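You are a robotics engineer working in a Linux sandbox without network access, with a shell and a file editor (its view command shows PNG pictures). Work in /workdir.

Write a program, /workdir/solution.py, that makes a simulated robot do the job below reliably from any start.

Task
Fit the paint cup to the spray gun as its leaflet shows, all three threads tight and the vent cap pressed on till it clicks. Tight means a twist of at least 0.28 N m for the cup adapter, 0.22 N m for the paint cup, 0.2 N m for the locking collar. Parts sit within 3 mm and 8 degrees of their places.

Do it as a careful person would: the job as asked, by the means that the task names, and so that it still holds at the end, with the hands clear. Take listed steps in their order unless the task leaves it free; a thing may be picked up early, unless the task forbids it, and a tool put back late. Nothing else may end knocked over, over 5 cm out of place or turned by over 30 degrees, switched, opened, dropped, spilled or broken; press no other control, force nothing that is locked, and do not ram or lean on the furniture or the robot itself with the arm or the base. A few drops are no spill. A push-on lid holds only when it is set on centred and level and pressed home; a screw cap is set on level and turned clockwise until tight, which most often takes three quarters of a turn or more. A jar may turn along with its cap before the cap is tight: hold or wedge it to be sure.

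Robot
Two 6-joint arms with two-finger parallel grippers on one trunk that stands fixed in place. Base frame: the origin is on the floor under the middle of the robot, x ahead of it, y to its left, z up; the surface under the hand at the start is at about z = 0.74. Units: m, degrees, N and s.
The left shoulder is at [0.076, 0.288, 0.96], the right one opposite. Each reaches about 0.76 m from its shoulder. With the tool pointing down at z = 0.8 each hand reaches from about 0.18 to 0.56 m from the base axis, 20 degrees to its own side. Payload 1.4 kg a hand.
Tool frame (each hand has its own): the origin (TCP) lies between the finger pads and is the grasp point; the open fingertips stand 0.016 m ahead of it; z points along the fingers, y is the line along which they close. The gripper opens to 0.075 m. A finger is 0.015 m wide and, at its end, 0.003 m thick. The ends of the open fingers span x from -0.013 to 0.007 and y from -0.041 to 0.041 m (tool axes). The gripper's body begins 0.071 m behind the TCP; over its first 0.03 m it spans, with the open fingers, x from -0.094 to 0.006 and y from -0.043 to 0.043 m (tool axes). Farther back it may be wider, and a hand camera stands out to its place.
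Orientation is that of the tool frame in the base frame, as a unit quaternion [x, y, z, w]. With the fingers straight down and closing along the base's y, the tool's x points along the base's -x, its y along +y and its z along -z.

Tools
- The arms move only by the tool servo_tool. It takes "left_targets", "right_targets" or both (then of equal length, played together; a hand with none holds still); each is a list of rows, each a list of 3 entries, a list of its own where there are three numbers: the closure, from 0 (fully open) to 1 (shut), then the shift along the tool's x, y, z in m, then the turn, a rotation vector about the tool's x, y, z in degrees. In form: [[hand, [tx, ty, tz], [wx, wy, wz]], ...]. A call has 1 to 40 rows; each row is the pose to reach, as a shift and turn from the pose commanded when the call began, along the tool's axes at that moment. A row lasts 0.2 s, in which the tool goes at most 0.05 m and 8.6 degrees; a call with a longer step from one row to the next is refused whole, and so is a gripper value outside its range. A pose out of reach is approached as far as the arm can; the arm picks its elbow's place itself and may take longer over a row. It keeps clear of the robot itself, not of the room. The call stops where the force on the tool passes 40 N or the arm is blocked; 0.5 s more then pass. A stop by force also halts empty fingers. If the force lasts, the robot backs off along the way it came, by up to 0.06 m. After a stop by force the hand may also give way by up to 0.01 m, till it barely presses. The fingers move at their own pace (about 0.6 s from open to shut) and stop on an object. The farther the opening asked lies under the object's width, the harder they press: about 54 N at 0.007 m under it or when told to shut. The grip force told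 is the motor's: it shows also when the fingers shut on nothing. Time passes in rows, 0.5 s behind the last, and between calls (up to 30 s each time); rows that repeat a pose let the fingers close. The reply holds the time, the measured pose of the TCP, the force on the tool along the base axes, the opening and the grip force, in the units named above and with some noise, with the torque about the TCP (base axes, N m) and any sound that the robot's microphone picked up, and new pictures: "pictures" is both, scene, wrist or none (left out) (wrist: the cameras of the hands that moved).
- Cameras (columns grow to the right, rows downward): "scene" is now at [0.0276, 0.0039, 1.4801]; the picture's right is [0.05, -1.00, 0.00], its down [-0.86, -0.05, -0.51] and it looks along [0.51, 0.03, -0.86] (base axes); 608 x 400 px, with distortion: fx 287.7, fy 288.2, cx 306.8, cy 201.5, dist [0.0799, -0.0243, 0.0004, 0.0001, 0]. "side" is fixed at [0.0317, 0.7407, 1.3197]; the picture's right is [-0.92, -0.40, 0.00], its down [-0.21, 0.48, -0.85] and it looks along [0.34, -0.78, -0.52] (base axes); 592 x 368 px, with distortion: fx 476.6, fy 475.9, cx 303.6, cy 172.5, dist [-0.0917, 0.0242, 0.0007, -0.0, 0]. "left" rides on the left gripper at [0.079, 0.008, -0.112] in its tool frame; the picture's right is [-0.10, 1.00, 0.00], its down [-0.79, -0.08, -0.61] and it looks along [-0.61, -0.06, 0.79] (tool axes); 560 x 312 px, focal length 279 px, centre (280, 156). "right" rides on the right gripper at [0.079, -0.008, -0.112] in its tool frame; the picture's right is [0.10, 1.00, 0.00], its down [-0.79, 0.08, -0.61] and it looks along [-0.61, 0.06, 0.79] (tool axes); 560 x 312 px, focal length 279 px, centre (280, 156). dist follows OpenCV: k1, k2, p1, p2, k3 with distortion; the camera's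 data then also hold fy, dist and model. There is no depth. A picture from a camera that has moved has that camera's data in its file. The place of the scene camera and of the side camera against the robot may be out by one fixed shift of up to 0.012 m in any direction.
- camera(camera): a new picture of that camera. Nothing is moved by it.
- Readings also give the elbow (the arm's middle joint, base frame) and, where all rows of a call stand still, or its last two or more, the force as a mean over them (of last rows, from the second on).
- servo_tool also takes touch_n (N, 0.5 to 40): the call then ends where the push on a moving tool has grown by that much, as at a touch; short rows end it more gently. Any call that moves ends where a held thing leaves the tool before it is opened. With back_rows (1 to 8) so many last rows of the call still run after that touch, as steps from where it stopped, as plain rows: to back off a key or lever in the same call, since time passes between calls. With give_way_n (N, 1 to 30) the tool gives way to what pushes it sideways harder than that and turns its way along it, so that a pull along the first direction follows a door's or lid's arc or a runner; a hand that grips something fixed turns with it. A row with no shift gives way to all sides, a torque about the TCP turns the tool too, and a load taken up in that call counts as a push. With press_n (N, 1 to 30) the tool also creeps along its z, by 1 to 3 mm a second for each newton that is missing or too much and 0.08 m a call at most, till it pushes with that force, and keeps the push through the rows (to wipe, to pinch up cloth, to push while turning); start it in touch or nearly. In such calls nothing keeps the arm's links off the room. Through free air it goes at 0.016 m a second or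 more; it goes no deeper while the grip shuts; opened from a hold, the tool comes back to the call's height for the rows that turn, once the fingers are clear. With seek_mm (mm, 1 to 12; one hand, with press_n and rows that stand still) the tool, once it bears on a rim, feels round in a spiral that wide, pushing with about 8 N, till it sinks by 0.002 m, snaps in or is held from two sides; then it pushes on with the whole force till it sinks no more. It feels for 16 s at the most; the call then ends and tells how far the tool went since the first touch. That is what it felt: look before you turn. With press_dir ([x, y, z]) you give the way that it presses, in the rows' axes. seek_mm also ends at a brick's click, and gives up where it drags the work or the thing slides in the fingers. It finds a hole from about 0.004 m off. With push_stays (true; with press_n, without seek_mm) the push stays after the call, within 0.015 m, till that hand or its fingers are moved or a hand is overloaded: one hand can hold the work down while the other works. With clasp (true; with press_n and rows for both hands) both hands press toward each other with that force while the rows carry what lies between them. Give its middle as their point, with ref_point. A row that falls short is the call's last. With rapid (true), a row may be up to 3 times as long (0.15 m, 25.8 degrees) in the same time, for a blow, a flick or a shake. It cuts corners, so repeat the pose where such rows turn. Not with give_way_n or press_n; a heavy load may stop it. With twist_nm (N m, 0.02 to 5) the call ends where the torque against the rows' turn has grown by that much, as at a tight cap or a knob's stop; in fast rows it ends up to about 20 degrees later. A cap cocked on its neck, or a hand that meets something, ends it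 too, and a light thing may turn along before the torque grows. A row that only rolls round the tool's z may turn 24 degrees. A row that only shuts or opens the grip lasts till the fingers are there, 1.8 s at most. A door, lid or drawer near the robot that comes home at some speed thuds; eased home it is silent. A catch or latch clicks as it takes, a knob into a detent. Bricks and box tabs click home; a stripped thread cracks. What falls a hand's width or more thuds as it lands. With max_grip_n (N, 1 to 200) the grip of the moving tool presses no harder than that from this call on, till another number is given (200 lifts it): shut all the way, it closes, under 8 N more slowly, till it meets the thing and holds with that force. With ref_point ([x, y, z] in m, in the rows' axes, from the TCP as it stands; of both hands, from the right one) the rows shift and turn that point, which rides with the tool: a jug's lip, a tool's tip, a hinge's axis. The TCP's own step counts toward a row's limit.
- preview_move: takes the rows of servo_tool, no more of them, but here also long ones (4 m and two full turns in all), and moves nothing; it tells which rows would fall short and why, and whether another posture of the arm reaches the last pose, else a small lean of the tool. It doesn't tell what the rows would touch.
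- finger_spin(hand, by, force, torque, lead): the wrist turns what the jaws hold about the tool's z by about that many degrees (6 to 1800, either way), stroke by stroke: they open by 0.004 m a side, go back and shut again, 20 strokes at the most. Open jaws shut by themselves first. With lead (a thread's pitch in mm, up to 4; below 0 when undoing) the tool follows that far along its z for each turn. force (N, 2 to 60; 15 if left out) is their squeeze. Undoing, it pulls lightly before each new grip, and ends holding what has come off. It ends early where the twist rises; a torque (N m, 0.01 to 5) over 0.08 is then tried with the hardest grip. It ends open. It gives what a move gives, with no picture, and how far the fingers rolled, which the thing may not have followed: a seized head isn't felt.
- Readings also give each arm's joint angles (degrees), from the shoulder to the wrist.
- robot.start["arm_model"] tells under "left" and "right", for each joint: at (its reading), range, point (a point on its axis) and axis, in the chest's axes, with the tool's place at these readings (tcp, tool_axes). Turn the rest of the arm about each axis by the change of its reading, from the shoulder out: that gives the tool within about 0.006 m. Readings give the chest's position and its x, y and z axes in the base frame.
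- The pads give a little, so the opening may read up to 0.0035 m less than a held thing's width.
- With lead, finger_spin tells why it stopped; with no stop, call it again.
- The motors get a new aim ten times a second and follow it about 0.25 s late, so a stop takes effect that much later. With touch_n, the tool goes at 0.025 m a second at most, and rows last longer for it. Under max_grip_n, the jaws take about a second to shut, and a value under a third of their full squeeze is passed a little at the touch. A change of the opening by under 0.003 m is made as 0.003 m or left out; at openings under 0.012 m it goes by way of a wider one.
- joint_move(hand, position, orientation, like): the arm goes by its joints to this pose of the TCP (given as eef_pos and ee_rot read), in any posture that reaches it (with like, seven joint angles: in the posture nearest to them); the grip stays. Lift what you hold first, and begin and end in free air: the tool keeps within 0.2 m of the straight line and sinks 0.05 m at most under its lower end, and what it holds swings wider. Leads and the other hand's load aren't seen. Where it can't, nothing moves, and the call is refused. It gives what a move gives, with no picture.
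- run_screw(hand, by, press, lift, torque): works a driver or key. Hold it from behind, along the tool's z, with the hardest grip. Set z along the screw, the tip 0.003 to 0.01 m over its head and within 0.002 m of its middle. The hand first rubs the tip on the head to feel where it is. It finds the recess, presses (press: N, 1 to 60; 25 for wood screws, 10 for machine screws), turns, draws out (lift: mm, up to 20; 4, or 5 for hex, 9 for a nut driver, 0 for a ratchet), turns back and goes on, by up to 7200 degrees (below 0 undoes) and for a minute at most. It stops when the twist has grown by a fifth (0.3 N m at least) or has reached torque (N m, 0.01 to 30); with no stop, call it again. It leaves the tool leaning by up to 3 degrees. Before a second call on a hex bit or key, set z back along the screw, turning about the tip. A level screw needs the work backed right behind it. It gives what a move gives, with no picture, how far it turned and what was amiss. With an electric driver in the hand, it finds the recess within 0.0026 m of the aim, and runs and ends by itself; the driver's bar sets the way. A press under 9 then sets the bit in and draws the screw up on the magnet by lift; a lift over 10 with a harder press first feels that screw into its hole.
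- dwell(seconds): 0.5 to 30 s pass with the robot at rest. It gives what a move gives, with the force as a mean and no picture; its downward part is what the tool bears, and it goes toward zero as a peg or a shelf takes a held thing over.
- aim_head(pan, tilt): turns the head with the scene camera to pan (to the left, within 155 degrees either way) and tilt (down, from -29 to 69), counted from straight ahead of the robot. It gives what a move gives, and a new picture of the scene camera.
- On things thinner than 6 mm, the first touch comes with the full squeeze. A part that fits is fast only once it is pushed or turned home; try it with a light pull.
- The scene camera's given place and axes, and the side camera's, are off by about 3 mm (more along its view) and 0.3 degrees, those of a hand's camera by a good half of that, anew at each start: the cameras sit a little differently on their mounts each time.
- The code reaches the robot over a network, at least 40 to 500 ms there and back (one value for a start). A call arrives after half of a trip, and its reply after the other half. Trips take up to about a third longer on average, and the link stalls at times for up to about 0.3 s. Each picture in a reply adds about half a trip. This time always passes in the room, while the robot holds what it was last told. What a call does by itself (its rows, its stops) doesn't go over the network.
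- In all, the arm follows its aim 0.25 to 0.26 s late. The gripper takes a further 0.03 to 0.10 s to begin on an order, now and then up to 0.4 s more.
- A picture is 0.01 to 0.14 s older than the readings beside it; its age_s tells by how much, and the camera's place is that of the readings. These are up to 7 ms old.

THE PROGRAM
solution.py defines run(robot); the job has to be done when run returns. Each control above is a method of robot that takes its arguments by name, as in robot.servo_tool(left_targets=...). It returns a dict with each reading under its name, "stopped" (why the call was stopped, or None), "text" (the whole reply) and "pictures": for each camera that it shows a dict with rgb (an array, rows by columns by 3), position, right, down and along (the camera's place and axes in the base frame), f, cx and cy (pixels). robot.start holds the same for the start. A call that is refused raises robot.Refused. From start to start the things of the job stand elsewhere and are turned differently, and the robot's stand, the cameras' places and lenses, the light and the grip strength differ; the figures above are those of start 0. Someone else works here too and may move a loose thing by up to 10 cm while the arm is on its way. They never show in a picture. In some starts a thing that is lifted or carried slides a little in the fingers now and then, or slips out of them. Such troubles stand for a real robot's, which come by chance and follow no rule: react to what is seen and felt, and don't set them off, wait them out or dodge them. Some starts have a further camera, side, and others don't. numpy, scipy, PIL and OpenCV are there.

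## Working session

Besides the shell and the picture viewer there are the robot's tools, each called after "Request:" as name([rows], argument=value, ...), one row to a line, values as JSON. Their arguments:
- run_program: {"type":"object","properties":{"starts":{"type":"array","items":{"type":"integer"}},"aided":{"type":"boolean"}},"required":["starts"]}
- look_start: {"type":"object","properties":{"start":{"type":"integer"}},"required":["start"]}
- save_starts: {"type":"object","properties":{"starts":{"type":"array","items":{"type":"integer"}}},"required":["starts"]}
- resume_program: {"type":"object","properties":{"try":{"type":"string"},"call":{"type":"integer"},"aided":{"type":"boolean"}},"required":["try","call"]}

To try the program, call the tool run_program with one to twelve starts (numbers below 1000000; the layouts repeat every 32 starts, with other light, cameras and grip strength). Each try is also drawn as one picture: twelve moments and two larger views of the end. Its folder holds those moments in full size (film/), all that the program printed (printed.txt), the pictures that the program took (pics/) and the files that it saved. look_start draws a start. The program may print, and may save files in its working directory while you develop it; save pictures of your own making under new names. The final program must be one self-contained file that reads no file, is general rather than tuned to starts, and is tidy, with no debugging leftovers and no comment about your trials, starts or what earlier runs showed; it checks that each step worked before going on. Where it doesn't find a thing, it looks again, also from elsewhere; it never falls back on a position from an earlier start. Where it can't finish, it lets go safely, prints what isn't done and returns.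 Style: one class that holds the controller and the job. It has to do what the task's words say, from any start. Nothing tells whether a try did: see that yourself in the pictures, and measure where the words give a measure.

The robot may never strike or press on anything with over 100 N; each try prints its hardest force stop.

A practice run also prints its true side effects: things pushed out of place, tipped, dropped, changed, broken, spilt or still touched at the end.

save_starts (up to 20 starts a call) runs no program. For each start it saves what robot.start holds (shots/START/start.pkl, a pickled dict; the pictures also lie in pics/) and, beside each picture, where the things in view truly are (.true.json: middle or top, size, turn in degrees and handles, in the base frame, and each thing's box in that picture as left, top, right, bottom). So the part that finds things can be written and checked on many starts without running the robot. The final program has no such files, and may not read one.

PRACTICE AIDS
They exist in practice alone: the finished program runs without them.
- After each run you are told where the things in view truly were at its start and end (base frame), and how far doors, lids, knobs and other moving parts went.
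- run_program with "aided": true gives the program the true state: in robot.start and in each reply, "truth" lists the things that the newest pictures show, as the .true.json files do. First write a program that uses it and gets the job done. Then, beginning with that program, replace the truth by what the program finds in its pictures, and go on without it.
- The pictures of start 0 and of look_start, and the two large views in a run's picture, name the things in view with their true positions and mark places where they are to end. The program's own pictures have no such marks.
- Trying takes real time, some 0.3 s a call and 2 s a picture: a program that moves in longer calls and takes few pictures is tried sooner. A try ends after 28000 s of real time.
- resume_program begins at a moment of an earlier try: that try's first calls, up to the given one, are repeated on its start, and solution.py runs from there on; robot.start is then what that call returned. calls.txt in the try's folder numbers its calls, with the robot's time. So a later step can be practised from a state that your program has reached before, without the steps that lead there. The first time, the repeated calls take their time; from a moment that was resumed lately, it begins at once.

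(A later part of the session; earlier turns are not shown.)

```bash
cd /workdir && sed -n 720,1080p solution.py
```

```text
SURE, LIKELY, POSSIBLE = 0.55, 0.36, 0.2
GRID_X, GRID_Y = np.arange(0.1, 0.85, 0.004), np.arange(-0.6, 0.66, 0.004)


def table_grid(height):
    return np.column_stack(combinations(GRID_X, GRID_Y, [height]))


def votes(views, points, layer, sights=None):
    """The mean, over the views that show them, of a picture layer's values at points."""
    total, weight = np.zeros(len(points)), np.full(len(points), 0.7)
    for view, seen in zip(views, sights or [in_sight(view, points) for view in views]):
        column, row = np.clip(np.round(project(view, points[seen])), 0, np.array(view.rgb.shape[1::-1]) - 1).astype(int).T
        nearness = 0.3 / np.maximum(np.linalg.norm(points[seen] - view.eye, axis=1), 0.2)
        total[seen] += nearness * layer(view)[row, column]
        weight[seen] += nearness
    return total / weight


def peaks(points, scores, radius, count):
    """The best separate spots of a map over the table's grid."""
    scores = cv2.GaussianBlur(scores.reshape(len(GRID_X), -1), (0, 0), 0.5 * radius / 0.004).ravel()
    found, least = [], 0.2 * scores.max()
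    while len(found) < count and scores.max() > least:
        found.append(points[scores.argmax()])
        scores[np.linalg.norm(points - found[-1], axis=1) < radius + 0.007] = 0
    return found


def best_views(thing, views, count):
    """The views that show most of a body, and from nearest."""
    around = middle(thing) + 0.7 * thing.shape.reach * np.r_[np.eye(3), -np.eye(3)[:2]]
    worth = np.array([in_sight(view, around).mean() ** 2 / np.linalg.norm(view.eye - around[0]) for view in views])
    return [views[i] for i in np.argsort(-worth)[:count] if worth[i] > 0.4]


def find_inlet(views):
    """The gun's inlet, near the middle of its red body, and how well the pictures bear it out."""
    points, found = table_grid(TABLE_HEIGHT + 0.1), []
    centre = peaks(points, votes(views, points, lambda view: colour_map(view, RED)), 0.04, 1)[0]
    for x, y in zip(*combinations([-0.02, 0, 0.02], [-0.03, -0.01, 0.01, 0.03])):
        things = [body(shape, centre + [x, y, 0.023]) for shape in (BOSS, SPIGOT)]
        near = best_views(things[1], views, 6)
        found.append((search(things, near, 0.016) if len(near) > 1 else 0.0, things, near))
    _, things, near = max(found, key=lambda one: one[0])
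    seen = group(things, 0.003, 0.3)
    fit([seen], near)
    return things[0], seen.support


def find_heading(views, inlet):
    """How the board is turned about the inlet: wood shows inside its rim and not outside."""
    share, headings = np.linspace(0, 1, 30)[:, None], np.radians(np.arange(-180, 180, 0.4))
    corners, contrast = np.array([[0, 0], [0, 1], [1, 1], [1, 0]]), 0
    rim = np.vstack([a + share * (b - a) for a, b in zip(corners, np.roll(corners, 1, axis=0))])
    for margin in (0.002, -0.002, 0.006, -0.006):
        flat = BOARD_LOW + margin + rim * (BOARD_HIGH - BOARD_LOW - 2 * margin)
        points = inlet.origin + np.c_[flat, np.full(len(flat), -INLET_OVER_BOARD)] @ about(2, -headings)
        wood = votes(views, points.reshape(-1, 3), lambda view: colour_map(view, WOOD))
        contrast = contrast + np.sign(margin) * wood.reshape(len(headings), -1).mean(1)
    return headings[contrast.argmax()]


def find_leaflet(points, foot):
    """A slab for the leaflet that leans behind the board, from the keypoints on it."""
    x, y, z = (points - foot).T
    points = points[(x > 0.12) & (x < 0.36) & (np.abs(y) < 0.4) & (z > 0.01) & (z < 0.3)] - foot
    terms, plane = np.c_[np.ones(len(points)), points[:, 1:]], np.array([0.14, 0.0, 0.5])
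    ends = np.array([-0.4, 0.4])
    if len(points) > 25:
        plane[0] += np.median(points[:, 0] - terms @ plane)
        for scale in np.geomspace(0.02, 0.003, 8):
            weight = 1 / (1 + ((points[:, 0] - terms @ plane) / scale) ** 2)
            plane = np.linalg.lstsq(terms * weight[:, None], points[:, 0] * weight, rcond=None)[0]
        ends = np.percentile(points[weight > 0.3, 1], [98, 2]) + [-0.42, 0.42]
    normal, sideways = unit(np.r_[1, -plane[1:]]), unit(np.array([plane[1], 1, 0]))
    return box((0, ends[0], -0.02), (0.05, ends[1], 0.3), foot + [plane[0], 0, 0],
               np.c_[normal, sideways, np.cross(normal, sideways)])


def rim_points(thing):
    """Points round a body's outer corners."""
    corners = thing.shape.corners[(thing.shape.normals[:, 0] > -0.5) & (thing.shape.corners[:, 0] > 0)]
    index, angle = combinations(np.arange(len(corners)), np.linspace(0, 2 * np.pi, 12, endpoint=False))
    local = np.c_[corners[index, :1] * np.c_[np.cos(angle), np.sin(angle)], corners[index, 1]]
    return thing.origin + local @ np.array([*across(thing.axis), thing.axis])


def height_over_ground(thing, board):
    """How far a body is over the board or, beside that, over the table."""
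    local = (rim_points(thing) - board.centre) @ board.axes
    beside = (np.abs(local[:, :2]) > board.half[:2] - 0.001).any(1)
    return (local[:, 2] - board.half[2] + BOARD_THICKNESS * beside).min()


def posed(shape, place, axis, board=None):
    """A body with its middle at a place; with a board, let down onto that or onto the table."""
    thing = body(shape, place - shape.middle * axis, axis)
    if board:
        thing.origin[2] -= height_over_ground(thing, board)
    return thing


def afloat(thing, board, tolerance):
    return 10 * max(0, abs(height_over_ground(thing, board)) - tolerance) if board else 0


def cone(axis, degrees, count):
    u, v = across(axis)
    return [rot(np.radians(degrees) * (np.cos(a) * u + np.sin(a) * v)) @ axis
            for a in np.linspace(0, 2 * np.pi, count, endpoint=False)]


def tilted(shape, *tilts):
    """Axes all round at these tilts, the closer together the bigger the part."""
    return [axis for tilt in tilts if tilt <= 90 or not shape.two_way
            for axis in cone(UP, tilt, 1 + int((8 + shape.reach / 0.0025) * np.sin(np.radians(tilt))))]


def try_axes(shape, place, axes, views, span, board, others):
    """Bodies near a place with each of these axes, the one that suits the views best first."""
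    found = [posed(shape, place, axis, board) for axis in axes]
    for thing in found:
        thing.score = search([thing], views, span, others) - afloat(thing, board, 0.006)
    return sorted(found, key=lambda thing: -thing.score)


def rating(thing, views, others):
    found = [response(thing, view, others, 1) for view in views]
    return sum(one[0].max() for one in found) / (sum(0.85 * one[1] + 0.15 * one[2] for one in found) + 10)


def settle_on(thing, views, board, others):
    """Refine a roughly placed body, and rate how well it suits the views."""
    for degrees in (0, 16, 9, 5):
        axes = cone(thing.axis, degrees, 6 if degrees else 1)
        near = try_axes(thing.shape, middle(thing), axes, views, 0.006, board, others)[0]
        thing = near if not degrees or near.score > thing.score else thing
    fit([group([thing], 0.003, 8)], views, (3, 2, 2, 1.5), others)
    overlap = max((-distance(other, rim_points(thing)).min() for other in others), default=0)
    thing.score = (rating(thing, views, others) - afloat(thing, board, 0.004) - 100 * max(0, overlap - 0.002)
                   + 0.015 * (thing.axis[2] - 1))
    return thing


def tinted(view, colour):
    """Per pixel, how much of a colour shows there on something that is not a plain surface."""
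    if "busy" not in view.maps:
        grey, patch = np.log(cv2.GaussianBlur(view.image.mean(2), (0, 0), 1.0) + 15), np.ones((11, 11))
        view.maps["busy"] = np.clip((cv2.dilate(grey, patch) - cv2.erode(grey, patch) - 0.06) / 0.15, 0, 1)
    return np.log1p(20 * cv2.dilate(cv2.blur(colour_map(view, colour) * view.maps["busy"], (3, 3)), np.ones((3, 3))))


def likely_spots(shape, views, blocks, others):
    """Free places on the table, those with most of a part's colour first."""
    board = blocks[0]
    points = table_grid(board.centre[2] + board.half[2] + 0.004)
    beside = (np.abs((points - board.centre) @ board.axes) - board.half)[:, :2].max(1)
    room = np.minimum.reduce([box_distance(block, points) for block in blocks[1:] if block.half[2] > 0.004] + [
        np.linalg.norm((points - middle(other))[:, :2], axis=1) - 0.8 * other.shape.radius for other in others])
    free = (beside < 0.14) & (room > 0.6 * min(shape.radius, shape.middle))
    points[:, 2] += 0.8 * shape.middle - 0.004 - BOARD_THICKNESS * np.clip(0.5 + beside / 0.03, 0, 1)
    scores = np.zeros(len(points))
    scores[free] = votes(views, points[free], lambda view: tinted(view, shape.colour)) * (1 - 2 * np.maximum(beside[free], 0))
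    return peaks(points, scores, shape.radius, 70)


def find_part(shape, spots, views, board, others):
    """The best pose for a part near one of the spots: standing, leaning, lying or upside down; or None."""
    found, fallen = [], tilted(shape, 62, 90, 180)
    for axes, some in ((tilted(shape, 0, 18, 34, 120, 150) + fallen, spots[:1]), ([UP], spots[1:]),
                       (cone(UP, 24, 5), spots[1:40]), (fallen, spots[1:8]), (fallen, spots[8:30])):
        tried = []
        for spot in some:
            near = best_views(posed(shape, spot, UP), views, 3)
            ranked = try_axes(shape, spot, axes if len(near) > 1 else [], near, 0.007 + 0.5 * shape.reach, board, others)
            for low, high in ((0.7, 2), (-0.7, 0.7), (-2, -0.7)):
                tried += [thing for thing in ranked if low < thing.axis[2] <= high][:2]
        for thing in sorted(tried, key=lambda thing: -thing.score)[:5]:
            near = best_views(thing, views, 5)
            found += [settle_on(thing, near, board, others)] if len(near) > 1 else []
        if any(thing.score > SURE for thing in found):
            break
    return max(found, key=lambda thing: thing.score, default=None)


# ---------------------------------------------------------------- the job
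CAMERA_PLACE = np.array([0.079, 0.0, -0.112])
PUSHING_TIP, HOOK = np.array([0.004, 0.0, 0.016]), np.array([-0.003, 0.0, 0.009])
SLIM, AMPLE, PATIENCE = 0.8, 1.6, 4200
CARRY_GRIP, SPIN_GRIP, FIRM_GRIP, FULL_GRIP = 25, 14, 35, 200
PICK_PLAY, RELEASE_PLAY, TIGHT_PLAY = 0.02, 0.012, 0.009
STIFFNESS = np.array([80.0, 80, 80, 10, 10, 10])
BEARINGS = np.arange(0, 360, 10.0)
TOO_FAR = "beyond the arm's reach"
SURVEY = [(0.30, 0.38, 0.90, -10, 0, 0), (0.40, 0.33, 0.92, -60, 15, 15), (0.40, 0.22, 0.96, 5, 25, -15),
          (0.40, 0.10, 0.97, -45, 25, -10), (0.33, 0.0, 0.97, 20, 20, 0), (0.24, 0.08, 0.95, -10, 0, 20),
          (0.24, 0.2, 0.89, -50, 5, -15), (0.29, 0.25, 0.87, 15, -5, 10)]
PLAINEST_FIRST = ["locking collar", "cup lid", "paint strainer", "sealing ring", "vent cap", "cup adapter",
                  "plug filter", "cup liner", "paint cup"]


def readings(reply, hand):
    """An arm's joint angles, TCP and tool axes as a reply tells them."""
    return (np.radians(reply[hand + "_joint angles"])[JOINTS], np.array(reply[hand + "_eef_pos"]),
            Rotation.from_quat(reply[hand + "_ee_rot"]).as_matrix())


def carried(thing, place, axes):
    """A body given in tool axes, in the base frame."""
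    return body(thing.shape, place + axes @ thing.origin, axes @ thing.axis)


def in_tool(thing, place, axes):
    return body(thing.shape, (thing.origin - place) @ axes, thing.axis @ axes)


def poses_round(thing, bearing, pitch, level):
    """Tool poses that pinch a body at a level, from bearings round its axis."""
    axes = np.column_stack([*across(thing.axis), thing.axis]) @ pointing(bearing, pitch)
    return pinch_place(thing, axes, level), axes


def pinch_place(thing, axes, level):
    return thing.origin + np.multiply.outer(level, thing.axis) - axes @ PINCH


def shortfall(value, enough):
    return np.maximum(1 - value / enough, 0)


class Setback(Exception):
    """A step went wrong and has to be taken up again."""


class NoWay(Setback):
    """No way was found to make a move."""


class SprayGunJob:
    """Drives both arms through the leaflet's steps, checking each one in the hand cameras."""

    def __init__(self, robot):
        self.robot, self.reply = robot, robot.start
        self.errors = {hand: np.zeros(len(ERROR_SPREAD)) for hand in SIDE}
        self.aim = {hand: self.read_pose(hand) for hand in SIDE}
        self.closure = dict.fromkeys(SIDE, 0.0)
        self.held = dict.fromkeys(SIDE)
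        self.loose, self.stack, self.blocks = {}, [], []
        self.table, self.board, self.clicked = TABLE_HEIGHT, None, False
        self.last_grip, self.shunned = None, []
        self.random = np.random.default_rng(0)

    # ------------------------------------------------------------ readings and pictures

    def ask(self, control, **arguments):
        try:
            return getattr(self.robot, control)(**arguments)
        except self.robot.Refused as refusal:
            raise NoWay(f"the robot refused a move ({refusal})") from None

    def call(self, control, **arguments):
        self.reply = self.ask(control, **arguments)
        self.clicked |= bool(re.search("heard:.*(snap|click)", self.reply["text"]))
        return self.reply

    def read_pose(self, hand):
        return readings(self.reply, hand)[1:]

    def width(self, hand):
        return self.reply[hand + "_grip_width"]

    def pose(self, hand, reply=None):
        q, place, axes = readings(reply or self.reply, hand)
        return corrected(SIDE[hand], q, self.errors[hand], place, axes)

    def joints(self, hand):
        return self.solve(hand, *self.pose(hand))

    def in_hand(self, hand):
        return carried(self.held[hand].thing, *self.pose(hand))

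    def look(self, hand):
        """A picture from a hand's camera, taken again where the arm had not yet come to rest."""
        for _ in range(4):
            before = self.read_pose(hand)[0]
            reply = self.call("servo_tool", pictures="wrist", **self.rows(hand, [self.aim[hand]]))
            if np.linalg.norm(self.read_pose(hand)[0] - before) < 0.0025:
                break
        return self.view(hand, reply)

    def view(self, hand, reply):
        picture = reply["pictures"][hand]
        axes = Rotation.from_matrix(np.c_[picture["right"], picture["down"], picture["along"]]).as_matrix()
        view = Record(camera=hand, q=readings(reply, hand)[0], read_eye=np.array(picture["position"]), read_axes=axes,
                      focal=picture["f"], centre=np.array([picture["cx"], picture["cy"]]) - 0.5, slack=0.0007,
                      rgb=picture["rgb"], image=cv2.GaussianBlur(picture["rgb"].astype(np.float32), (0, 0), 0.6),
                      hands=[(*self.pose(one, reply), reply[one + "_grip_width"]) for one in SIDE],
                      blocks=self.blocks, maps={})
        place_camera(view, self.errors[hand])
        return view

    # ------------------------------------------------------------ where the arms can be

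    def solve(self, hand, place, axes):
        return inverse(SIDE[hand], place - arm_shift(SIDE[hand], self.errors[hand]), axes)

    def slack(self, hand, q):
        """How far (degrees) the joints are from their ends, from a stretched elbow and from a wrist's flip."""
        read = q - self.errors[hand][:6]
        ends = np.degrees(np.minimum(read - JOINT_LOW, JOINT_HIGH - read)) - [0, 0, 0, 1.5, 20, 0]
        return np.minimum(ends.min(-1), np.degrees(q[..., 2]) - 24)

    def obstacles(self, but=None):
        return [thing for name, thing in self.loose.items() if name != but] + self.stack

    def room_distance(self, points, things):
        """Distance of points from the table, the fixed things and these bodies."""
        shape, points = points.shape[:-1], points.reshape(-1, 3)
        nearest = points[:, 2] - self.table
        for block in self.blocks:
            nearest = np.minimum(nearest, box_distance(block, points))
        for thing in things:
            offset = points - middle(thing)
            near = np.einsum("ni,ni->n", offset, offset) < (thing.shape.reach + 0.08) ** 2
            nearest[near] = np.minimum(nearest[near], distance(thing, points[near]))
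        return nearest.reshape(shape)

    def balls(self, hand, q, width):
        return arm_balls(SIDE[hand], q, width) + arm_shift(SIDE[hand], self.errors[hand])

    def body_clearance(self, hand, q, width, other=True):
        """Room left between an arm and the robot's trunk, its own upper arm and the other arm."""
        balls, joints = arm_balls(SIDE[hand], q - self.errors[hand][:6], width), forward(SIDE[hand], q)[2]
        trunk = np.linalg.norm(np.maximum(balls[..., ::2] - [0.166, 0.89], 0), axis=-1)
        shoulder, elbow = joints[..., None, 1, :], joints[..., None, 2, :]
        own = np.minimum(segment_distance(arm_base(SIDE[hand]) - 0.1 * UP, arm_base(SIDE[hand]), balls) - 0.065,
                         segment_distance(shoulder, elbow, balls) - 0.05)
        own[..., len(HAND_BALLS):] = 1
        nearest = (np.minimum(trunk, own) - BALL_RADII).min(-1)
        if other:
            far = arm_balls(SIDE[OTHER[hand]], readings(self.reply, OTHER[hand])[0], self.width(OTHER[hand]))
            some = np.r_[0:len(HAND_BALLS) - 8:4, len(HAND_BALLS) - 8:len(BALL_RADII)]
            radii = BALL_RADII[some] + 0.025 + 0.02 * (some == len(HAND_BALLS))
            gaps = np.linalg.norm(balls[..., some, None, :] - far[some], axis=-1) - radii
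            nearest = np.minimum(nearest, (gaps.min(-1) - radii).min(-1))
        return nearest

    def clearance(self, hand, q, width):
        """Room left round an arm, and round what it carries, at these joint angles (any batch)."""
        nearest = (self.room_distance(self.balls(hand, q, width), self.obstacles()) - BALL_RADII).min(-1)
        if self.held[hand]:
            place, axes = forward(SIDE[hand], q)[:2]
            place = place + arm_shift(SIDE[hand], self.errors[hand])
            points = place[..., None, :] + rim_points(self.held[hand].thing) @ np.swapaxes(axes, -1, -2)
            nearest = np.minimum(nearest, self.room_distance(points, self.obstacles()).min(-1))
        return np.minimum(nearest, self.body_clearance(hand, q, width) + 0.01)

    # ------------------------------------------------------------ moving

    def to_read(self, hand, q):
```

```bash
cd /workdir && sed -n 1080,1520p solution.py
```

```text
    def to_read(self, hand, q):
        """The pose that the readings show when the joints truly stand at q."""
        read = q - joint_errors(SIDE[hand], q, self.errors[hand])
        return forward(SIDE[hand], q - joint_errors(SIDE[hand], read, self.errors[hand]))[:2]

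    def rows(self, hand, poses):
        (place, axes), turn, rows = self.aim[hand], np.zeros(3), []
        for p, a in poses:
            short = log(axes.T @ a)
            turn = min(short, short - 2 * np.pi * unit(short), key=lambda way: np.linalg.norm(way - turn))
            rows.append([self.closure[hand], ((p - place) @ axes).tolist(), np.degrees(turn).tolist()])
        return {hand + "_targets": rows}

    def play(self, hand, poses, **options):
        """Send poses, as the readings tell them, as rows; returns why the call stopped, or None."""
        for start in range(0, len(poses), 40):
            batch = poses[start:start + 40]
            reply = self.call("servo_tool", **self.rows(hand, batch), **options)
            stopped = reply["stopped"] or ("out of reach" if "short by" in reply["text"] else None)
            self.aim[hand] = self.read_pose(hand) if stopped else batch[-1]
            if f"({OTHER[hand]} hand)" in (stopped or ""):
                self.aim[OTHER[hand]] = self.read_pose(OTHER[hand])
            self.check_holds()
            if stopped:
                if self.held[hand] and not self.held[OTHER[hand]] and "other arm" in reply["text"]:
                    self.park(OTHER[hand])
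                return stopped
        return None

    def check_holds(self):
        for hand, held in self.held.items():
            if held and self.width(hand) < 2 * held.radius - 0.006:
                self.loose[held.name] = posed(held.thing.shape, self.pose(hand)[0], UP, self.board)
                self.held[hand] = None
                raise Setback(f"the {held.name} slipped out of the fingers")

    def slide(self, hand, shift, turn=np.zeros(3), pivot=None, step=0.02, rest=0, **options):
        """Move the tool from its present aim by a shift and a turn about a pivot, in the true base frame,
        as far as the arm reaches; returns why it stopped short, or None."""
        place, axes = self.pose(hand)
        pivot = place if pivot is None else pivot
        sweep = np.linalg.norm(shift) + np.linalg.norm(np.cross(turn, place - pivot))
        count = int(max(1, np.ceil(sweep / step), np.ceil(np.degrees(np.linalg.norm(turn)) / 8)))
        turns = rot(np.outer(np.arange(count + 1) / count, turn))
        places = pivot + np.outer(np.arange(count + 1) / count, shift) + turns @ (place - pivot)
        path = self.solve(hand, places, turns @ axes)
        slack = np.minimum.accumulate(self.slack(hand, path))
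        (p0, a0), *reads = [self.to_read(hand, q) for q in path[slack > min(-5, slack[0] - 1)]]
        aim_place, aim_axes = self.aim[hand]
        poses = [(aim_place + p - p0, a @ a0.T @ aim_axes) for p, a in reads]
        return self.play(hand, poses + poses[-1:] * rest, **options) or (TOO_FAR if len(poses) < count else None)

    def slide_to(self, hand, place, axes, **options):
        here, now = self.pose(hand)
        return self.slide(hand, place - here, log(axes @ now.T), **options)

    def settle(self, hand, place, axes, within=0.001):
        """Correct the aim until the tool is at a pose; where it bears on something instead, ease off again."""
        lead, twist = self.aim[hand][0] - self.read_pose(hand)[0], self.aim[hand][1] @ self.read_pose(hand)[1].T
        for tries, leeway in enumerate((0, 0, 0.0005, 0.0015, 0.002, 0.0025, 0.003)):
            here, now = self.pose(hand)
            eased = self.read_pose(hand)[0] + lead, twist @ self.read_pose(hand)[1]
            back = eased[0] - self.aim[hand][0]
            if np.linalg.norm(back) > 0.008 and self.reply[hand + "_ft_force"] @ unit(back) > 3.5:
                self.play(hand, self.lead_in(hand, eased) + [eased])
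                return
            if np.linalg.norm(place - here) < within + leeway and np.linalg.norm(log(axes @ now.T)) < 0.02 + 10 * leeway:
                return
            self.slide_to(hand, place, axes, rest=1 + tries)

    def approach(self, hand, place, axes):
        """Cover the last stretch to a pose, slowly at the end."""
        self.slide_to(hand, place + 0.15 * (self.pose(hand)[0] - place), axes, step=0.012, rest=1)
        self.settle(hand, place, axes)
        if np.linalg.norm(self.pose(hand)[0] - place) > 0.005:
            raise Setback(f"the {hand} hand did not get to its place")

    def route(self, hand, goal, width):
        """The shortest smooth joint path found that keeps clear of everything, or None."""
        start, t = inverse(SIDE[hand], *self.aim[hand]), np.sin(np.linspace(0, np.pi / 2, 61)[:, None]) ** 2
        start = start + joint_errors(SIDE[hand], start, self.errors[hand]) if start[2] else self.joints(hand)
        ends = self.clearance(hand, np.array([start, goal]), width)
        line, lift = start + t * (goal - start), np.radians([0, -25, 0, 0, 0, 0])
        for spread in (0, 0.3, 0.6, 1.0, 1.0, 1.5, 1.5, 2.0, 2.0):
            bends = spread * (lift * self.random.random((40 if spread else 1, 2, 1, 1)) + self.random.normal(
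                0, np.radians([20, 15, 25, 20, 12, 12]), (40 if spread else 1, 2, 1, 6)))
            paths = line + 3 * t * (1 - t) * ((1 - t) * bends[:, 0] + t * bends[:, 1])
            paths = paths[self.slack(hand, paths).min(1) > min(2, self.slack(hand, line[[0, -1]]).min() - 0.1)]
            lengths = np.linalg.norm(np.diff(paths, axis=1) * [3, 3, 2, 1, 1, 0.7], axis=2).sum(1)
            for path in paths[np.argsort(lengths)]:
                gone = np.r_[0, ([1, 0.04] @ tool_steps(SIDE[hand], path)).cumsum()]
                needed = np.minimum(ends[0] + 0.15 * gone, ends[1] + 0.15 * (gone[-1] - gone)).clip(max=0.022) - 0.002
                if all((self.clearance(hand, path[::every], width) > needed[::every]).all() for every in (4, 1)):
                    return path
        return None

    def travel(self, hand, place, axes):
        """Go to a pose through free air."""
        width = self.width(hand) if self.held[hand] else OPEN * (1 - self.closure[hand])
        for _ in range(3):
            path = self.route(hand, self.solve(hand, place, axes), width)
            if path is None:
                break
            poses = self.paced(hand, path, self.clearance(hand, path[1:], width))
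            short = re.search(r"short: row ([\d ]+)", self.preview(self.rows(hand, poses[::-1][::len(poses) // 40 + 1][::-1])))
            if short and int(short[1].split()[-1]) > 2:
                continue
            if re.search("force|outside", self.play(hand, poses) or ""):
                raise Setback(f"the {hand} arm met something on its way")
            if np.linalg.norm(self.pose(hand)[0] - place) > 0.008:
                self.call("dwell", seconds=2)
            here, now = self.pose(hand)
            if np.linalg.norm(here - place) < 0.014 and np.linalg.norm(log(axes @ now.T)) < 0.1:
                return
            self.aim[hand] = self.read_pose(hand)
        raise NoWay(f"the {hand} arm found no clear way")

    def preview(self, rows):
        return self.ask("preview_move", **rows)["text"]

    def paced(self, hand, path, room):
        """A joint path as poses a row apart, with a soft start and end, and slower where there is little room."""
        shifts, turns = tool_steps(SIDE[hand], path)
        rows = np.maximum.reduce([shifts / np.clip(room, 0.015, 0.04), turns / 0.125,
                                  np.abs(np.diff(path[:, :3], axis=0)).max(1) / 0.09])
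        done = np.r_[0, rows.cumsum()]
        steps = np.arange(1, int(done[-1]) + 5)
        marks = np.minimum(1, np.minimum(steps / 3, steps[::-1] / 5)).cumsum()
        poses = [self.to_read(hand, np.array([np.interp(mark, done, joint) for joint in path.T]))
                 for mark in marks * done[-1] / marks[-1]]
        return self.lead_in(hand, poses[0]) + poses

    def lead_in(self, hand, pose):
        """Rows from the present aim toward a pose, where that is more than one row away."""
        place, axes = self.aim[hand]
        shift, turn = pose[0] - place, log(pose[1] @ axes.T)
        count = int(max(np.linalg.norm(shift) / 0.04, np.linalg.norm(turn) / 0.125)) + 1
        return [(place + shift * i / count, rot(turn * i / count) @ axes) for i in range(1, count)]

    def lean_on(self, hand, place, axes, forces, point):
        """Stay at a true tool pose while pushing with one force after another at a point given in tool axes."""
        q = self.solve(hand, place, axes)
        tcp, _, joints, hinges = forward(SIDE[hand], q)
        levers = np.cross(hinges, tcp + axes @ point - joints)
        poses = [self.to_read(hand, q + levers @ force / STIFFNESS) for force in forces]
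        return self.play(hand, self.lead_in(hand, poses[0]) + poses)

    def relax(self, hand):
        """Stop pushing, by aiming at where the tool is."""
        self.play(hand, self.lead_in(hand, self.read_pose(hand)) + [self.read_pose(hand)])

    def set_opening(self, hand, width, force=None):
        self.closure[hand] = float(np.clip(1 - width / OPEN, 0, 1))
        self.play(hand, [self.aim[hand]], **({"max_grip_n": force} if force else {}))

    def let_go(self, hand, radius):
        """Open the fingers just clear of a part, which then counts as loose where it is."""
        self.relax(hand)
        if self.held[hand]:
            self.loose[self.held[hand].name], self.held[hand] = self.in_hand(hand), None
        self.set_opening(hand, 2 * radius + RELEASE_PLAY)

    def way_out(self, hand, place, axes, width):
        """The shift, upward or back along the fingers, that takes a hand most safely from a pose to free air."""
        inward, lengths = unit((arm_base(SIDE[hand]) - place) * [1, 1, 0]), 0.0075 * np.arange(1, 11)[:, None]
        shifts = lengths[..., None] * unit(np.array([UP, UP - axes[:, 2], -axes[:, 2], UP + 0.4 * inward]))
        q = self.solve(hand, place + shifts, np.broadcast_to(axes, (10, 4, 3, 3)))
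        room = self.clearance(hand, q, width)
        merit = (np.minimum.accumulate(room).clip(max=0.004) + 0.1 * room.clip(max=0.018) - 0.005 * np.abs(lengths - 0.03)
                 - (np.minimum.accumulate(self.slack(hand, q)) < 1) - [0, 1e-5, 2e-5, 3e-4])
        return shifts.reshape(-1, 3)[merit.argmax()]

    def withdraw(self, hand):
        return self.slide(hand, self.way_out(hand, *self.pose(hand), self.width(hand)), step=0.012)

    def park(self, hand):
        place = np.array([0.29, 0.33 * SIDE[hand], 0.98])
        if np.linalg.norm(self.pose(hand)[0] - place) > 0.025:
            self.closure[hand] = self.closure[hand] if self.held[hand] else SLIM
            self.travel(hand, place, pointing(0, 10))

    # ------------------------------------------------------------ looking

    def face(self, hand, target, span, elevation, earlier):
        """Turn a camera on a point from about this far and this high (degrees), across the earlier views."""
        yaw, tilt, away, sideways, ahead = combinations(np.arange(-120, 121, 12), np.arange(0, 81, 10),
                                                        span * np.array([1, 1.25, 1.6]), [-0.4, 0, 0.4], [0.35, 0.5])
        axes = pointing(yaw, tilt)
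        rays = np.einsum("nij,nj->ni", axes, unit(np.c_[-ahead, sideways, np.ones(len(yaw))]))
        places = target - away[:, None] * rays - axes @ CAMERA_PLACE
        q = self.solve(hand, places, axes)
        cost = (np.abs(np.degrees(np.arcsin(-rays[:, 2])) - elevation) / 20 + 2 * away / span + np.abs(sideways)
                + 0.25 * np.linalg.norm(q - self.joints(hand), axis=1) - ahead + 4 * shortfall(q[:, 2], 0.95))
        usable = (self.slack(hand, q) > 6) & (places[:, 2] > self.table + 0.09)
        for view in earlier:
            cost += 3 * (unit(rays * [1, 1, 0]) @ unit((target - view.eye) * [1, 1, 0])) ** 2
            usable &= rays @ unit(target - view.eye) < np.cos(np.radians(22))
        order = np.argsort(cost)[usable[np.argsort(cost)]]
        far = self.balls(OTHER[hand], self.joints(OTHER[hand]), self.width(OTHER[hand]))
        between = [thing for thing in self.obstacles() if np.linalg.norm((middle(thing) - target)[:2]) > 0.02]
        self.closure[hand] = 0.0
        for start in range(0, len(order), 40):
            batch = order[start:start + 40]
            sight = target - np.linspace(0.04, away[batch], 16, axis=1)[..., None] * rays[batch, None]
            behind = np.linalg.norm(sight[:, 1:, None] - far, axis=-1) - BALL_RADII
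            good = ((self.clearance(hand, q[batch], OPEN) > 0.02) & (behind.min((1, 2)) > 0.012)
                    & (self.room_distance(sight, between).min(1) > 0.008))
            for i in batch[good][:3]:
                with suppress(NoWay):
                    return self.travel(hand, places[i], axes[i])
        raise NoWay(f"the {hand} hand found nowhere to look from")

    def look_round(self, hands, target, span, elevation, count=2):
        """Up to so many views of a point from different sides; a second hand takes those that the first cannot."""
        views = []
        for hand in hands:
            with suppress(NoWay):
                if len(views) < count and not self.held[OTHER[hand]]:
                    self.park(OTHER[hand])
                while len(views) < count:
                    self.face(hand, target, span, elevation, views)
                    views.append(self.look(hand))
        return views

    def look_down_on(self, target, span, count=2):
        return self.look_round(sorted(SIDE, key=lambda hand: -SIDE[hand] * target[1]), target, span, 48, count)

    def survey(self):
        """Look at the table from all round, work out what the readings are out by, and find the gun."""
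        shots = []
        for hand in SIDE:
            self.park(hand)
        for shift in ((0, 0, 0), (0.03, -0.02, 0.04), (-0.03, 0.02, 0.07)):
            for hand, side in SIDE.items():
                for x, y, z, yaw, tilt, roll in SURVEY:
                    with suppress(NoWay):
                        self.travel(hand, np.add([x, y * side, z], shift), pointing(yaw * side, tilt, roll * side))
                        shots.append((self.look(hand), self.reply))
                self.park(hand)
            self.errors, points = calibrate([view for view, _ in shots])
            views = [self.view(view.camera, reply) for view, reply in shots]
            inlet, support = find_inlet(views)
            if len(points) > 150 and support > 0.25:
                self.map_room(inlet, find_heading(views, inlet), points)
                return views
        raise Setback("the spray gun was not found")

    def map_room(self, inlet, heading, points):
        """Put in the board, the leaflet, the robot's trunk, the gun in its stand and a fence at each side."""
        axes, foot = about(2, heading), inlet.origin - INLET_OVER_BOARD * UP
        self.stack, self.table = [inlet, body(SPIGOT, inlet.origin, inlet.axis)], foot[2] - BOARD_THICKNESS
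        self.board = box((*BOARD_LOW, -0.05), (*BOARD_HIGH, 0), foot, axes)
        self.blocks += [self.board, find_leaflet(points, foot), box((-0.4, -0.4, 0), (0.145, 0.4, 0.882)),
                        *(box(low, high, foot, axes) for low, high in np.array(GUN_BOXES + FENCES) / 1000)]

    # ------------------------------------------------------------ finding the parts

    def spot(self, name, views, near=None):
        """Note a part's best pose in these views, anywhere or near a place; returns how sure that is."""
        shape, others = PARTS[name].shape, self.obstacles(but=name)
        spots = likely_spots(shape, views, self.blocks, others)
        if near is not None:
            spots = [near] + [spot for spot in spots if np.linalg.norm(spot - near) < 0.06][:4]
        thing, before = find_part(shape, spots, views, self.board, others), self.loose.pop(name, None)
        if thing is None or thing.score < POSSIBLE:
            return 0.0
        head = before.axis if before else unit(thing.origin - self.board.centre)
        if shape.two_way and thing.axis @ (UP + 0.5 * head) < 0:
            thing.origin, thing.axis = thing.origin + shape.high * thing.axis, -thing.axis
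        self.loose[name] = thing
        return thing.score

    def locate(self, name):
        """Measure a loose part from close by, and return the views; where it isn't found, search ever wider."""
        inlet, wide = self.stack[0].origin, []
        last = [np.r_[middle(self.loose[name])[:2], self.table + 0.02]] if name in self.loose else []
        sweep = [inlet + (x, y, -0.09) for y in (0.3, 0.1, -0.1, -0.3) for x in (-0.1, 0.1)]
        for targets, span, count in ((last, 0.28, 3), (sweep, 0.3, 1), (sweep, 0.22, 2), ([], 0, 0)):
            if name in self.loose:
                place = middle(self.loose[name])
                close = self.look_down_on(place, 0.19)
                if self.spot(name, close, place) > LIKELY:
                    return close
                wide += close
            for target in targets:
                wide += self.look_down_on(target, span, count)
            if targets:
                self.spot(name, wide)
        raise Setback(f"the {name} was not found")

    def gone(self, views):
        """The loose parts that these views should show, and don't."""
        names = []
        for name, thing in self.loose.items():
            near, copy = best_views(thing, views, 2), body(thing.shape, thing.origin, thing.axis)
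            edges = [seen_outline(thing, view, self.obstacles(but=name)) for view in near]
            near = [view for view, edge in zip(near, edges) if len(edge.points) > max(30, 0.7 * edge.whole)]
            if near and (score := search([copy], near, 0.008, self.obstacles(but=name))) < POSSIBLE:
                names.append(name)
        return names

    def take_stock(self, views):
        unsure = [name for name in PLAINEST_FIRST if self.spot(name, views) < SURE]
        for name in unsure:
            with suppress(Setback):
                self.locate(name)

    # ------------------------------------------------------------ planning grips

    def seat(self, name, rise=0.0):
        """Where a part belongs on the gun, or so far over that."""
        inlet = self.stack[0]
        return body(PARTS[name].shape, inlet.origin + (PARTS[name].seat + rise) * inlet.axis, inlet.axis)

    def obstacles_at(self, name):
        """What will stand on the gun and on the table when it is a part's turn."""
        names, turn = list(PARTS), list(PARTS).index(name)
        return [*self.stack[:2], *map(self.seat, names[:turn]),
                *(self.loose[later] for later in names[turn + 1:] if later in self.loose)]

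    def grounded(self, thing):
        """A body, let down or raised onto the ground where it seems to be nearly on that."""
        gap = height_over_ground(thing, self.board)
        return body(thing.shape, thing.origin - gap * (-0.009 < gap < 0.012) * UP, thing.axis)

    def grip_costs(self, grips, thing, play, things, bearings=BEARINGS):
        """How awkward it is to hold a body, by hand, grip and bearing; infinite where the arm cannot."""
        row, bearing = combinations(np.arange(len(grips)), bearings)
        places, axes = poses_round(thing, bearing, grips.pitch[row], grips.level[row])
        lean, costs = np.degrees(np.arcsin(np.abs(axes[:, 2, 1]))), np.full((2, len(row)), np.inf)
        for cost, hand in zip(costs, SIDE):
            index = np.flatnonzero((axes[:, 2, 2] < 0.1) & (lean < 60))
            q = self.solve(hand, places[index], axes[index])
            slack = np.minimum(self.slack(hand, q), self.slack(hand, self.solve(hand, places[index] + 0.03 * UP, axes[index])))
            index, q, slack = index[slack > 2], q[slack > 2], slack[slack > 2]
            widths = np.minimum(2 * grips.radius[row[index]] + play, OPEN)
            balls = self.balls(hand, q, widths)
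            clear = (balls[..., 2] - BALL_RADII).min(1) > self.table - 0.003
            index, q, slack, balls = index[clear], q[clear], slack[clear], balls[clear]
            gaps, own = self.room_distance(balls, things) - BALL_RADII, self.body_clearance(hand, q, widths[clear], False)
            tips, rest = gaps[:, FINGERTIPS].min(1), gaps[:, ~FINGERTIPS].min(1)
            cramped = (2 * shortfall(rest, 0.015) + 5 * shortfall(rest, 0.005) + 2 * shortfall(tips, 0.002)
                       + 2 * shortfall(own, 0.012))
            strained = (shortfall(slack, 15) + 2 * shortfall(slack, 5) + lean[index] / 30 + shortfall(40, lean[index] + 1) * 8
                        + 6 * np.maximum(-SIDE[hand] * places[index, 1] - 0.12, 0))
            cost[index] = np.where((tips > -0.003) & (rest > 0.001) & (own > 0.002), cramped + strained, np.inf)
        return costs.reshape(2, len(grips), len(bearings))

    def seating_costs(self, name, grips):
        """How awkward it is to hold a part on and over its seat, by hand, grip and bearing."""
        kit, costs = PARTS[name], np.full((2, len(grips), len(BEARINGS)), np.inf)
        costs[:, grips.seats] = np.maximum(*(self.grip_costs(grips[grips.seats], self.seat(name, rise), RELEASE_PLAY,
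                                                             self.obstacles_at(name)) for rise in (0, kit.entry)))
        return costs

    def resting_places(self, name):
        """Poses in which a part could be set down, standing or lying, on roomy spots of the board in easy reach."""
        shape, points, spots = PARTS[name].shape, table_grid(self.table + BOARD_THICKNESS + 0.005), []
        room = (self.board.half - np.abs((points - self.board.centre) @ self.board.axes))[:, :2].min(1) + 0.015
        for block in self.blocks[1:]:
            room = np.minimum(room, box_distance(block, points))
        for thing in self.obstacles(but=name):
            room = np.minimum(room, np.linalg.norm((points - middle(thing))[:, :2], axis=1) - thing.shape.reach)
        for side in (1, -1, 1, -1):
            reach = np.linalg.norm((points - arm_base(side))[:, :2], axis=1)
            best = np.argmax(np.minimum(room, shape.reach + 0.05) - 0.15 * np.abs(reach - 0.33))
            if room[best] > shape.reach + 0.012:
                spots.append(points[best])
            room[np.linalg.norm(points - points[best], axis=1) < 0.07] = 0
        return [posed(shape, spot, axis, self.board) for spot in spots for axis in (UP, -UP, *cone(UP, 90, 8))]

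    def plan_grip(self, name, onto_gun):
        """How to pick a part up: to fit it if that can be done at once, else as the first of a few moves
        that leave it where and how it can be fitted from."""
        grips, thing = PARTS[name].grips, self.grounded(self.loose[name])
        wide, narrow = (self.grip_costs(grips, thing, play, self.obstacles(but=name)) for play in (PICK_PLAY, TIGHT_PLAY))
        frames = poses_round(thing, BEARINGS, grips.pitch[:, None], 0.0)[1]
        eyes = pinch_place(thing, frames, grips.level[:, None]) + frames @ CAMERA_PLACE
        blind = np.any([behind_box(eyes.reshape(-1, 3), middle(thing), block) for block in self.blocks[1:]], axis=0)
        picking = np.minimum(wide, narrow + 2.5) + 3 * blind.reshape(eyes.shape[:2])
        for failed in self.shunned:
            picking[list(SIDE).index(failed.hand)] += 3 * np.exp(3 * (np.einsum("...ij,ij", frames, failed.axes) - 3))
        firmness, seating = 3 * shortfall(grips.contact, 0.014), self.seating_costs(name, grips)
        fitting = (seating.min(2) + shortfall(np.isfinite(seating).sum(2), 10) + np.abs(grips.pitch) / 60
                   + 8 * (grips.pitch < 0))
        total, goal = picking.min(2) + firmness + fitting, None
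        if not (onto_gun and np.isfinite(total).any()):
            places = self.resting_places(name)
            if not places:
                raise NoWay(f"there is no room to set the {name} down")
            handling = np.array([self.grip_costs(grips, place, PICK_PLAY, self.obstacles_at(name)).min(2)
                                 for place in places])
            leaving = handling + np.array([4 if place.axis[2] > 0.5 else 7 for place in places])[:, None, None]
            onward = fitting
            for _ in range(3):
                through = leaving + (handling + firmness + onward).min((1, 2))[:, None, None]
                onward = np.minimum(fitting, through.min(0))
            total = picking.min(2) + firmness + through.min(0)
            goal = places[through.reshape(len(places), -1)[:, total.argmin()].argmin()]
        if not np.isfinite(total).any():
            raise NoWay(f"neither hand can get at the {name}")
        arm, row = np.unravel_index(total.argmin(), total.shape)
        best = arm, row, picking[arm, row].argmin()
        self.last_grip = Record(name=name, hand=list(SIDE)[arm], way=grips[row:row + 1], radius=grips.radius[row],
                                axes=frames[best[1:]], goal=goal,
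                                play=PICK_PLAY if wide[best] < narrow[best] + 2.5 else TIGHT_PLAY)
        return self.last_grip

    def plan_drag(self, name):
        """The hand, the pose that hooks into a part's mouth, and a clear way along the ground to an easy grip."""
        thing, others, plans = self.grounded(self.loose[name]), self.obstacles(but=name), []
        frames = pointing(*combinations(np.arange(-120, 121, 10), np.arange(0, 51, 5), np.arange(-120, 121, 10)))
        places = middle(thing) + (thing.shape.middle - 0.002) * UP - frames @ HOOK
        fits = distance(thing, places[:, None] + hand_balls(0.0) @ np.swapaxes(frames, 1, 2)) - HAND_BALLS[:, 3]
        frames, places = frames[fits.min(1) > 0.002], places[fits.min(1) > 0.002]
        for shift in 0.09 * np.array(cone(UP, 90, 16) if len(places) and abs(thing.axis[2]) > 0.9 else []):
            way = np.linspace(0, 1, 5)[:, None, None] * shift
            room = self.room_distance(rim_points(thing) + way + 0.008 * UP, others).min(1)
            end = body(thing.shape, thing.origin + shift, thing.axis)
            if room.min() < min(room[0], 0.005) - 0.001 or abs(height_over_ground(end, self.board)) > 0.003:
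                continue
            cost = self.grip_costs(PARTS[name].grips, end, PICK_PLAY, others).min()
            for hand in SIDE:
                q = self.solve(hand, places + np.r_[way, [[0.025 * UP]]], np.broadcast_to(frames, (6, *frames.shape)))
                for i in np.flatnonzero(self.slack(hand, q).min(0) > 4):
                    gap = (self.room_distance(self.balls(hand, q[:, i], 0.0), others) - BALL_RADII)[:, ~FINGERTIPS].min()
                    if gap > 0.004 and np.isfinite(cost):
                        plans.append(Record(hand=hand, place=places[i], axes=frames[i], shift=shift, cost=cost - 300 * gap))
        if not plans:
            raise NoWay(f"neither hand can get at the {name}")
        return min(plans, key=lambda plan: plan.cost)

    def plan_turning(self, name):
        """The grip that turns a part on the gun best, with its first bearing and how far it can go clockwise."""
        grips, bearings = PARTS[name].grips, np.arange(0, 360, 5.0)
        grips = grips[grips.seats & (grips.pitch >= 0) & (grips.pitch <= 70)]
        free = np.isfinite(self.grip_costs(grips, self.seat(name), RELEASE_PLAY, self.obstacles_at(name), bearings))
        arcs = 5.0 * np.cumprod([np.roll(free, steps, axis=2) for steps in range(41)], axis=0)[1:].sum(0)
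        merit = 2 * np.log(arcs + 1e-3) - (grips.pitch / 20 + 2 * shortfall(grips.contact, 0.016) - grips.level)[:, None]
        arm, row, first = np.unravel_index(merit.argmax(), merit.shape)
        return Record(name=name, hand=list(SIDE)[arm], pitch=grips.pitch[row], level=grips.level[row],
```

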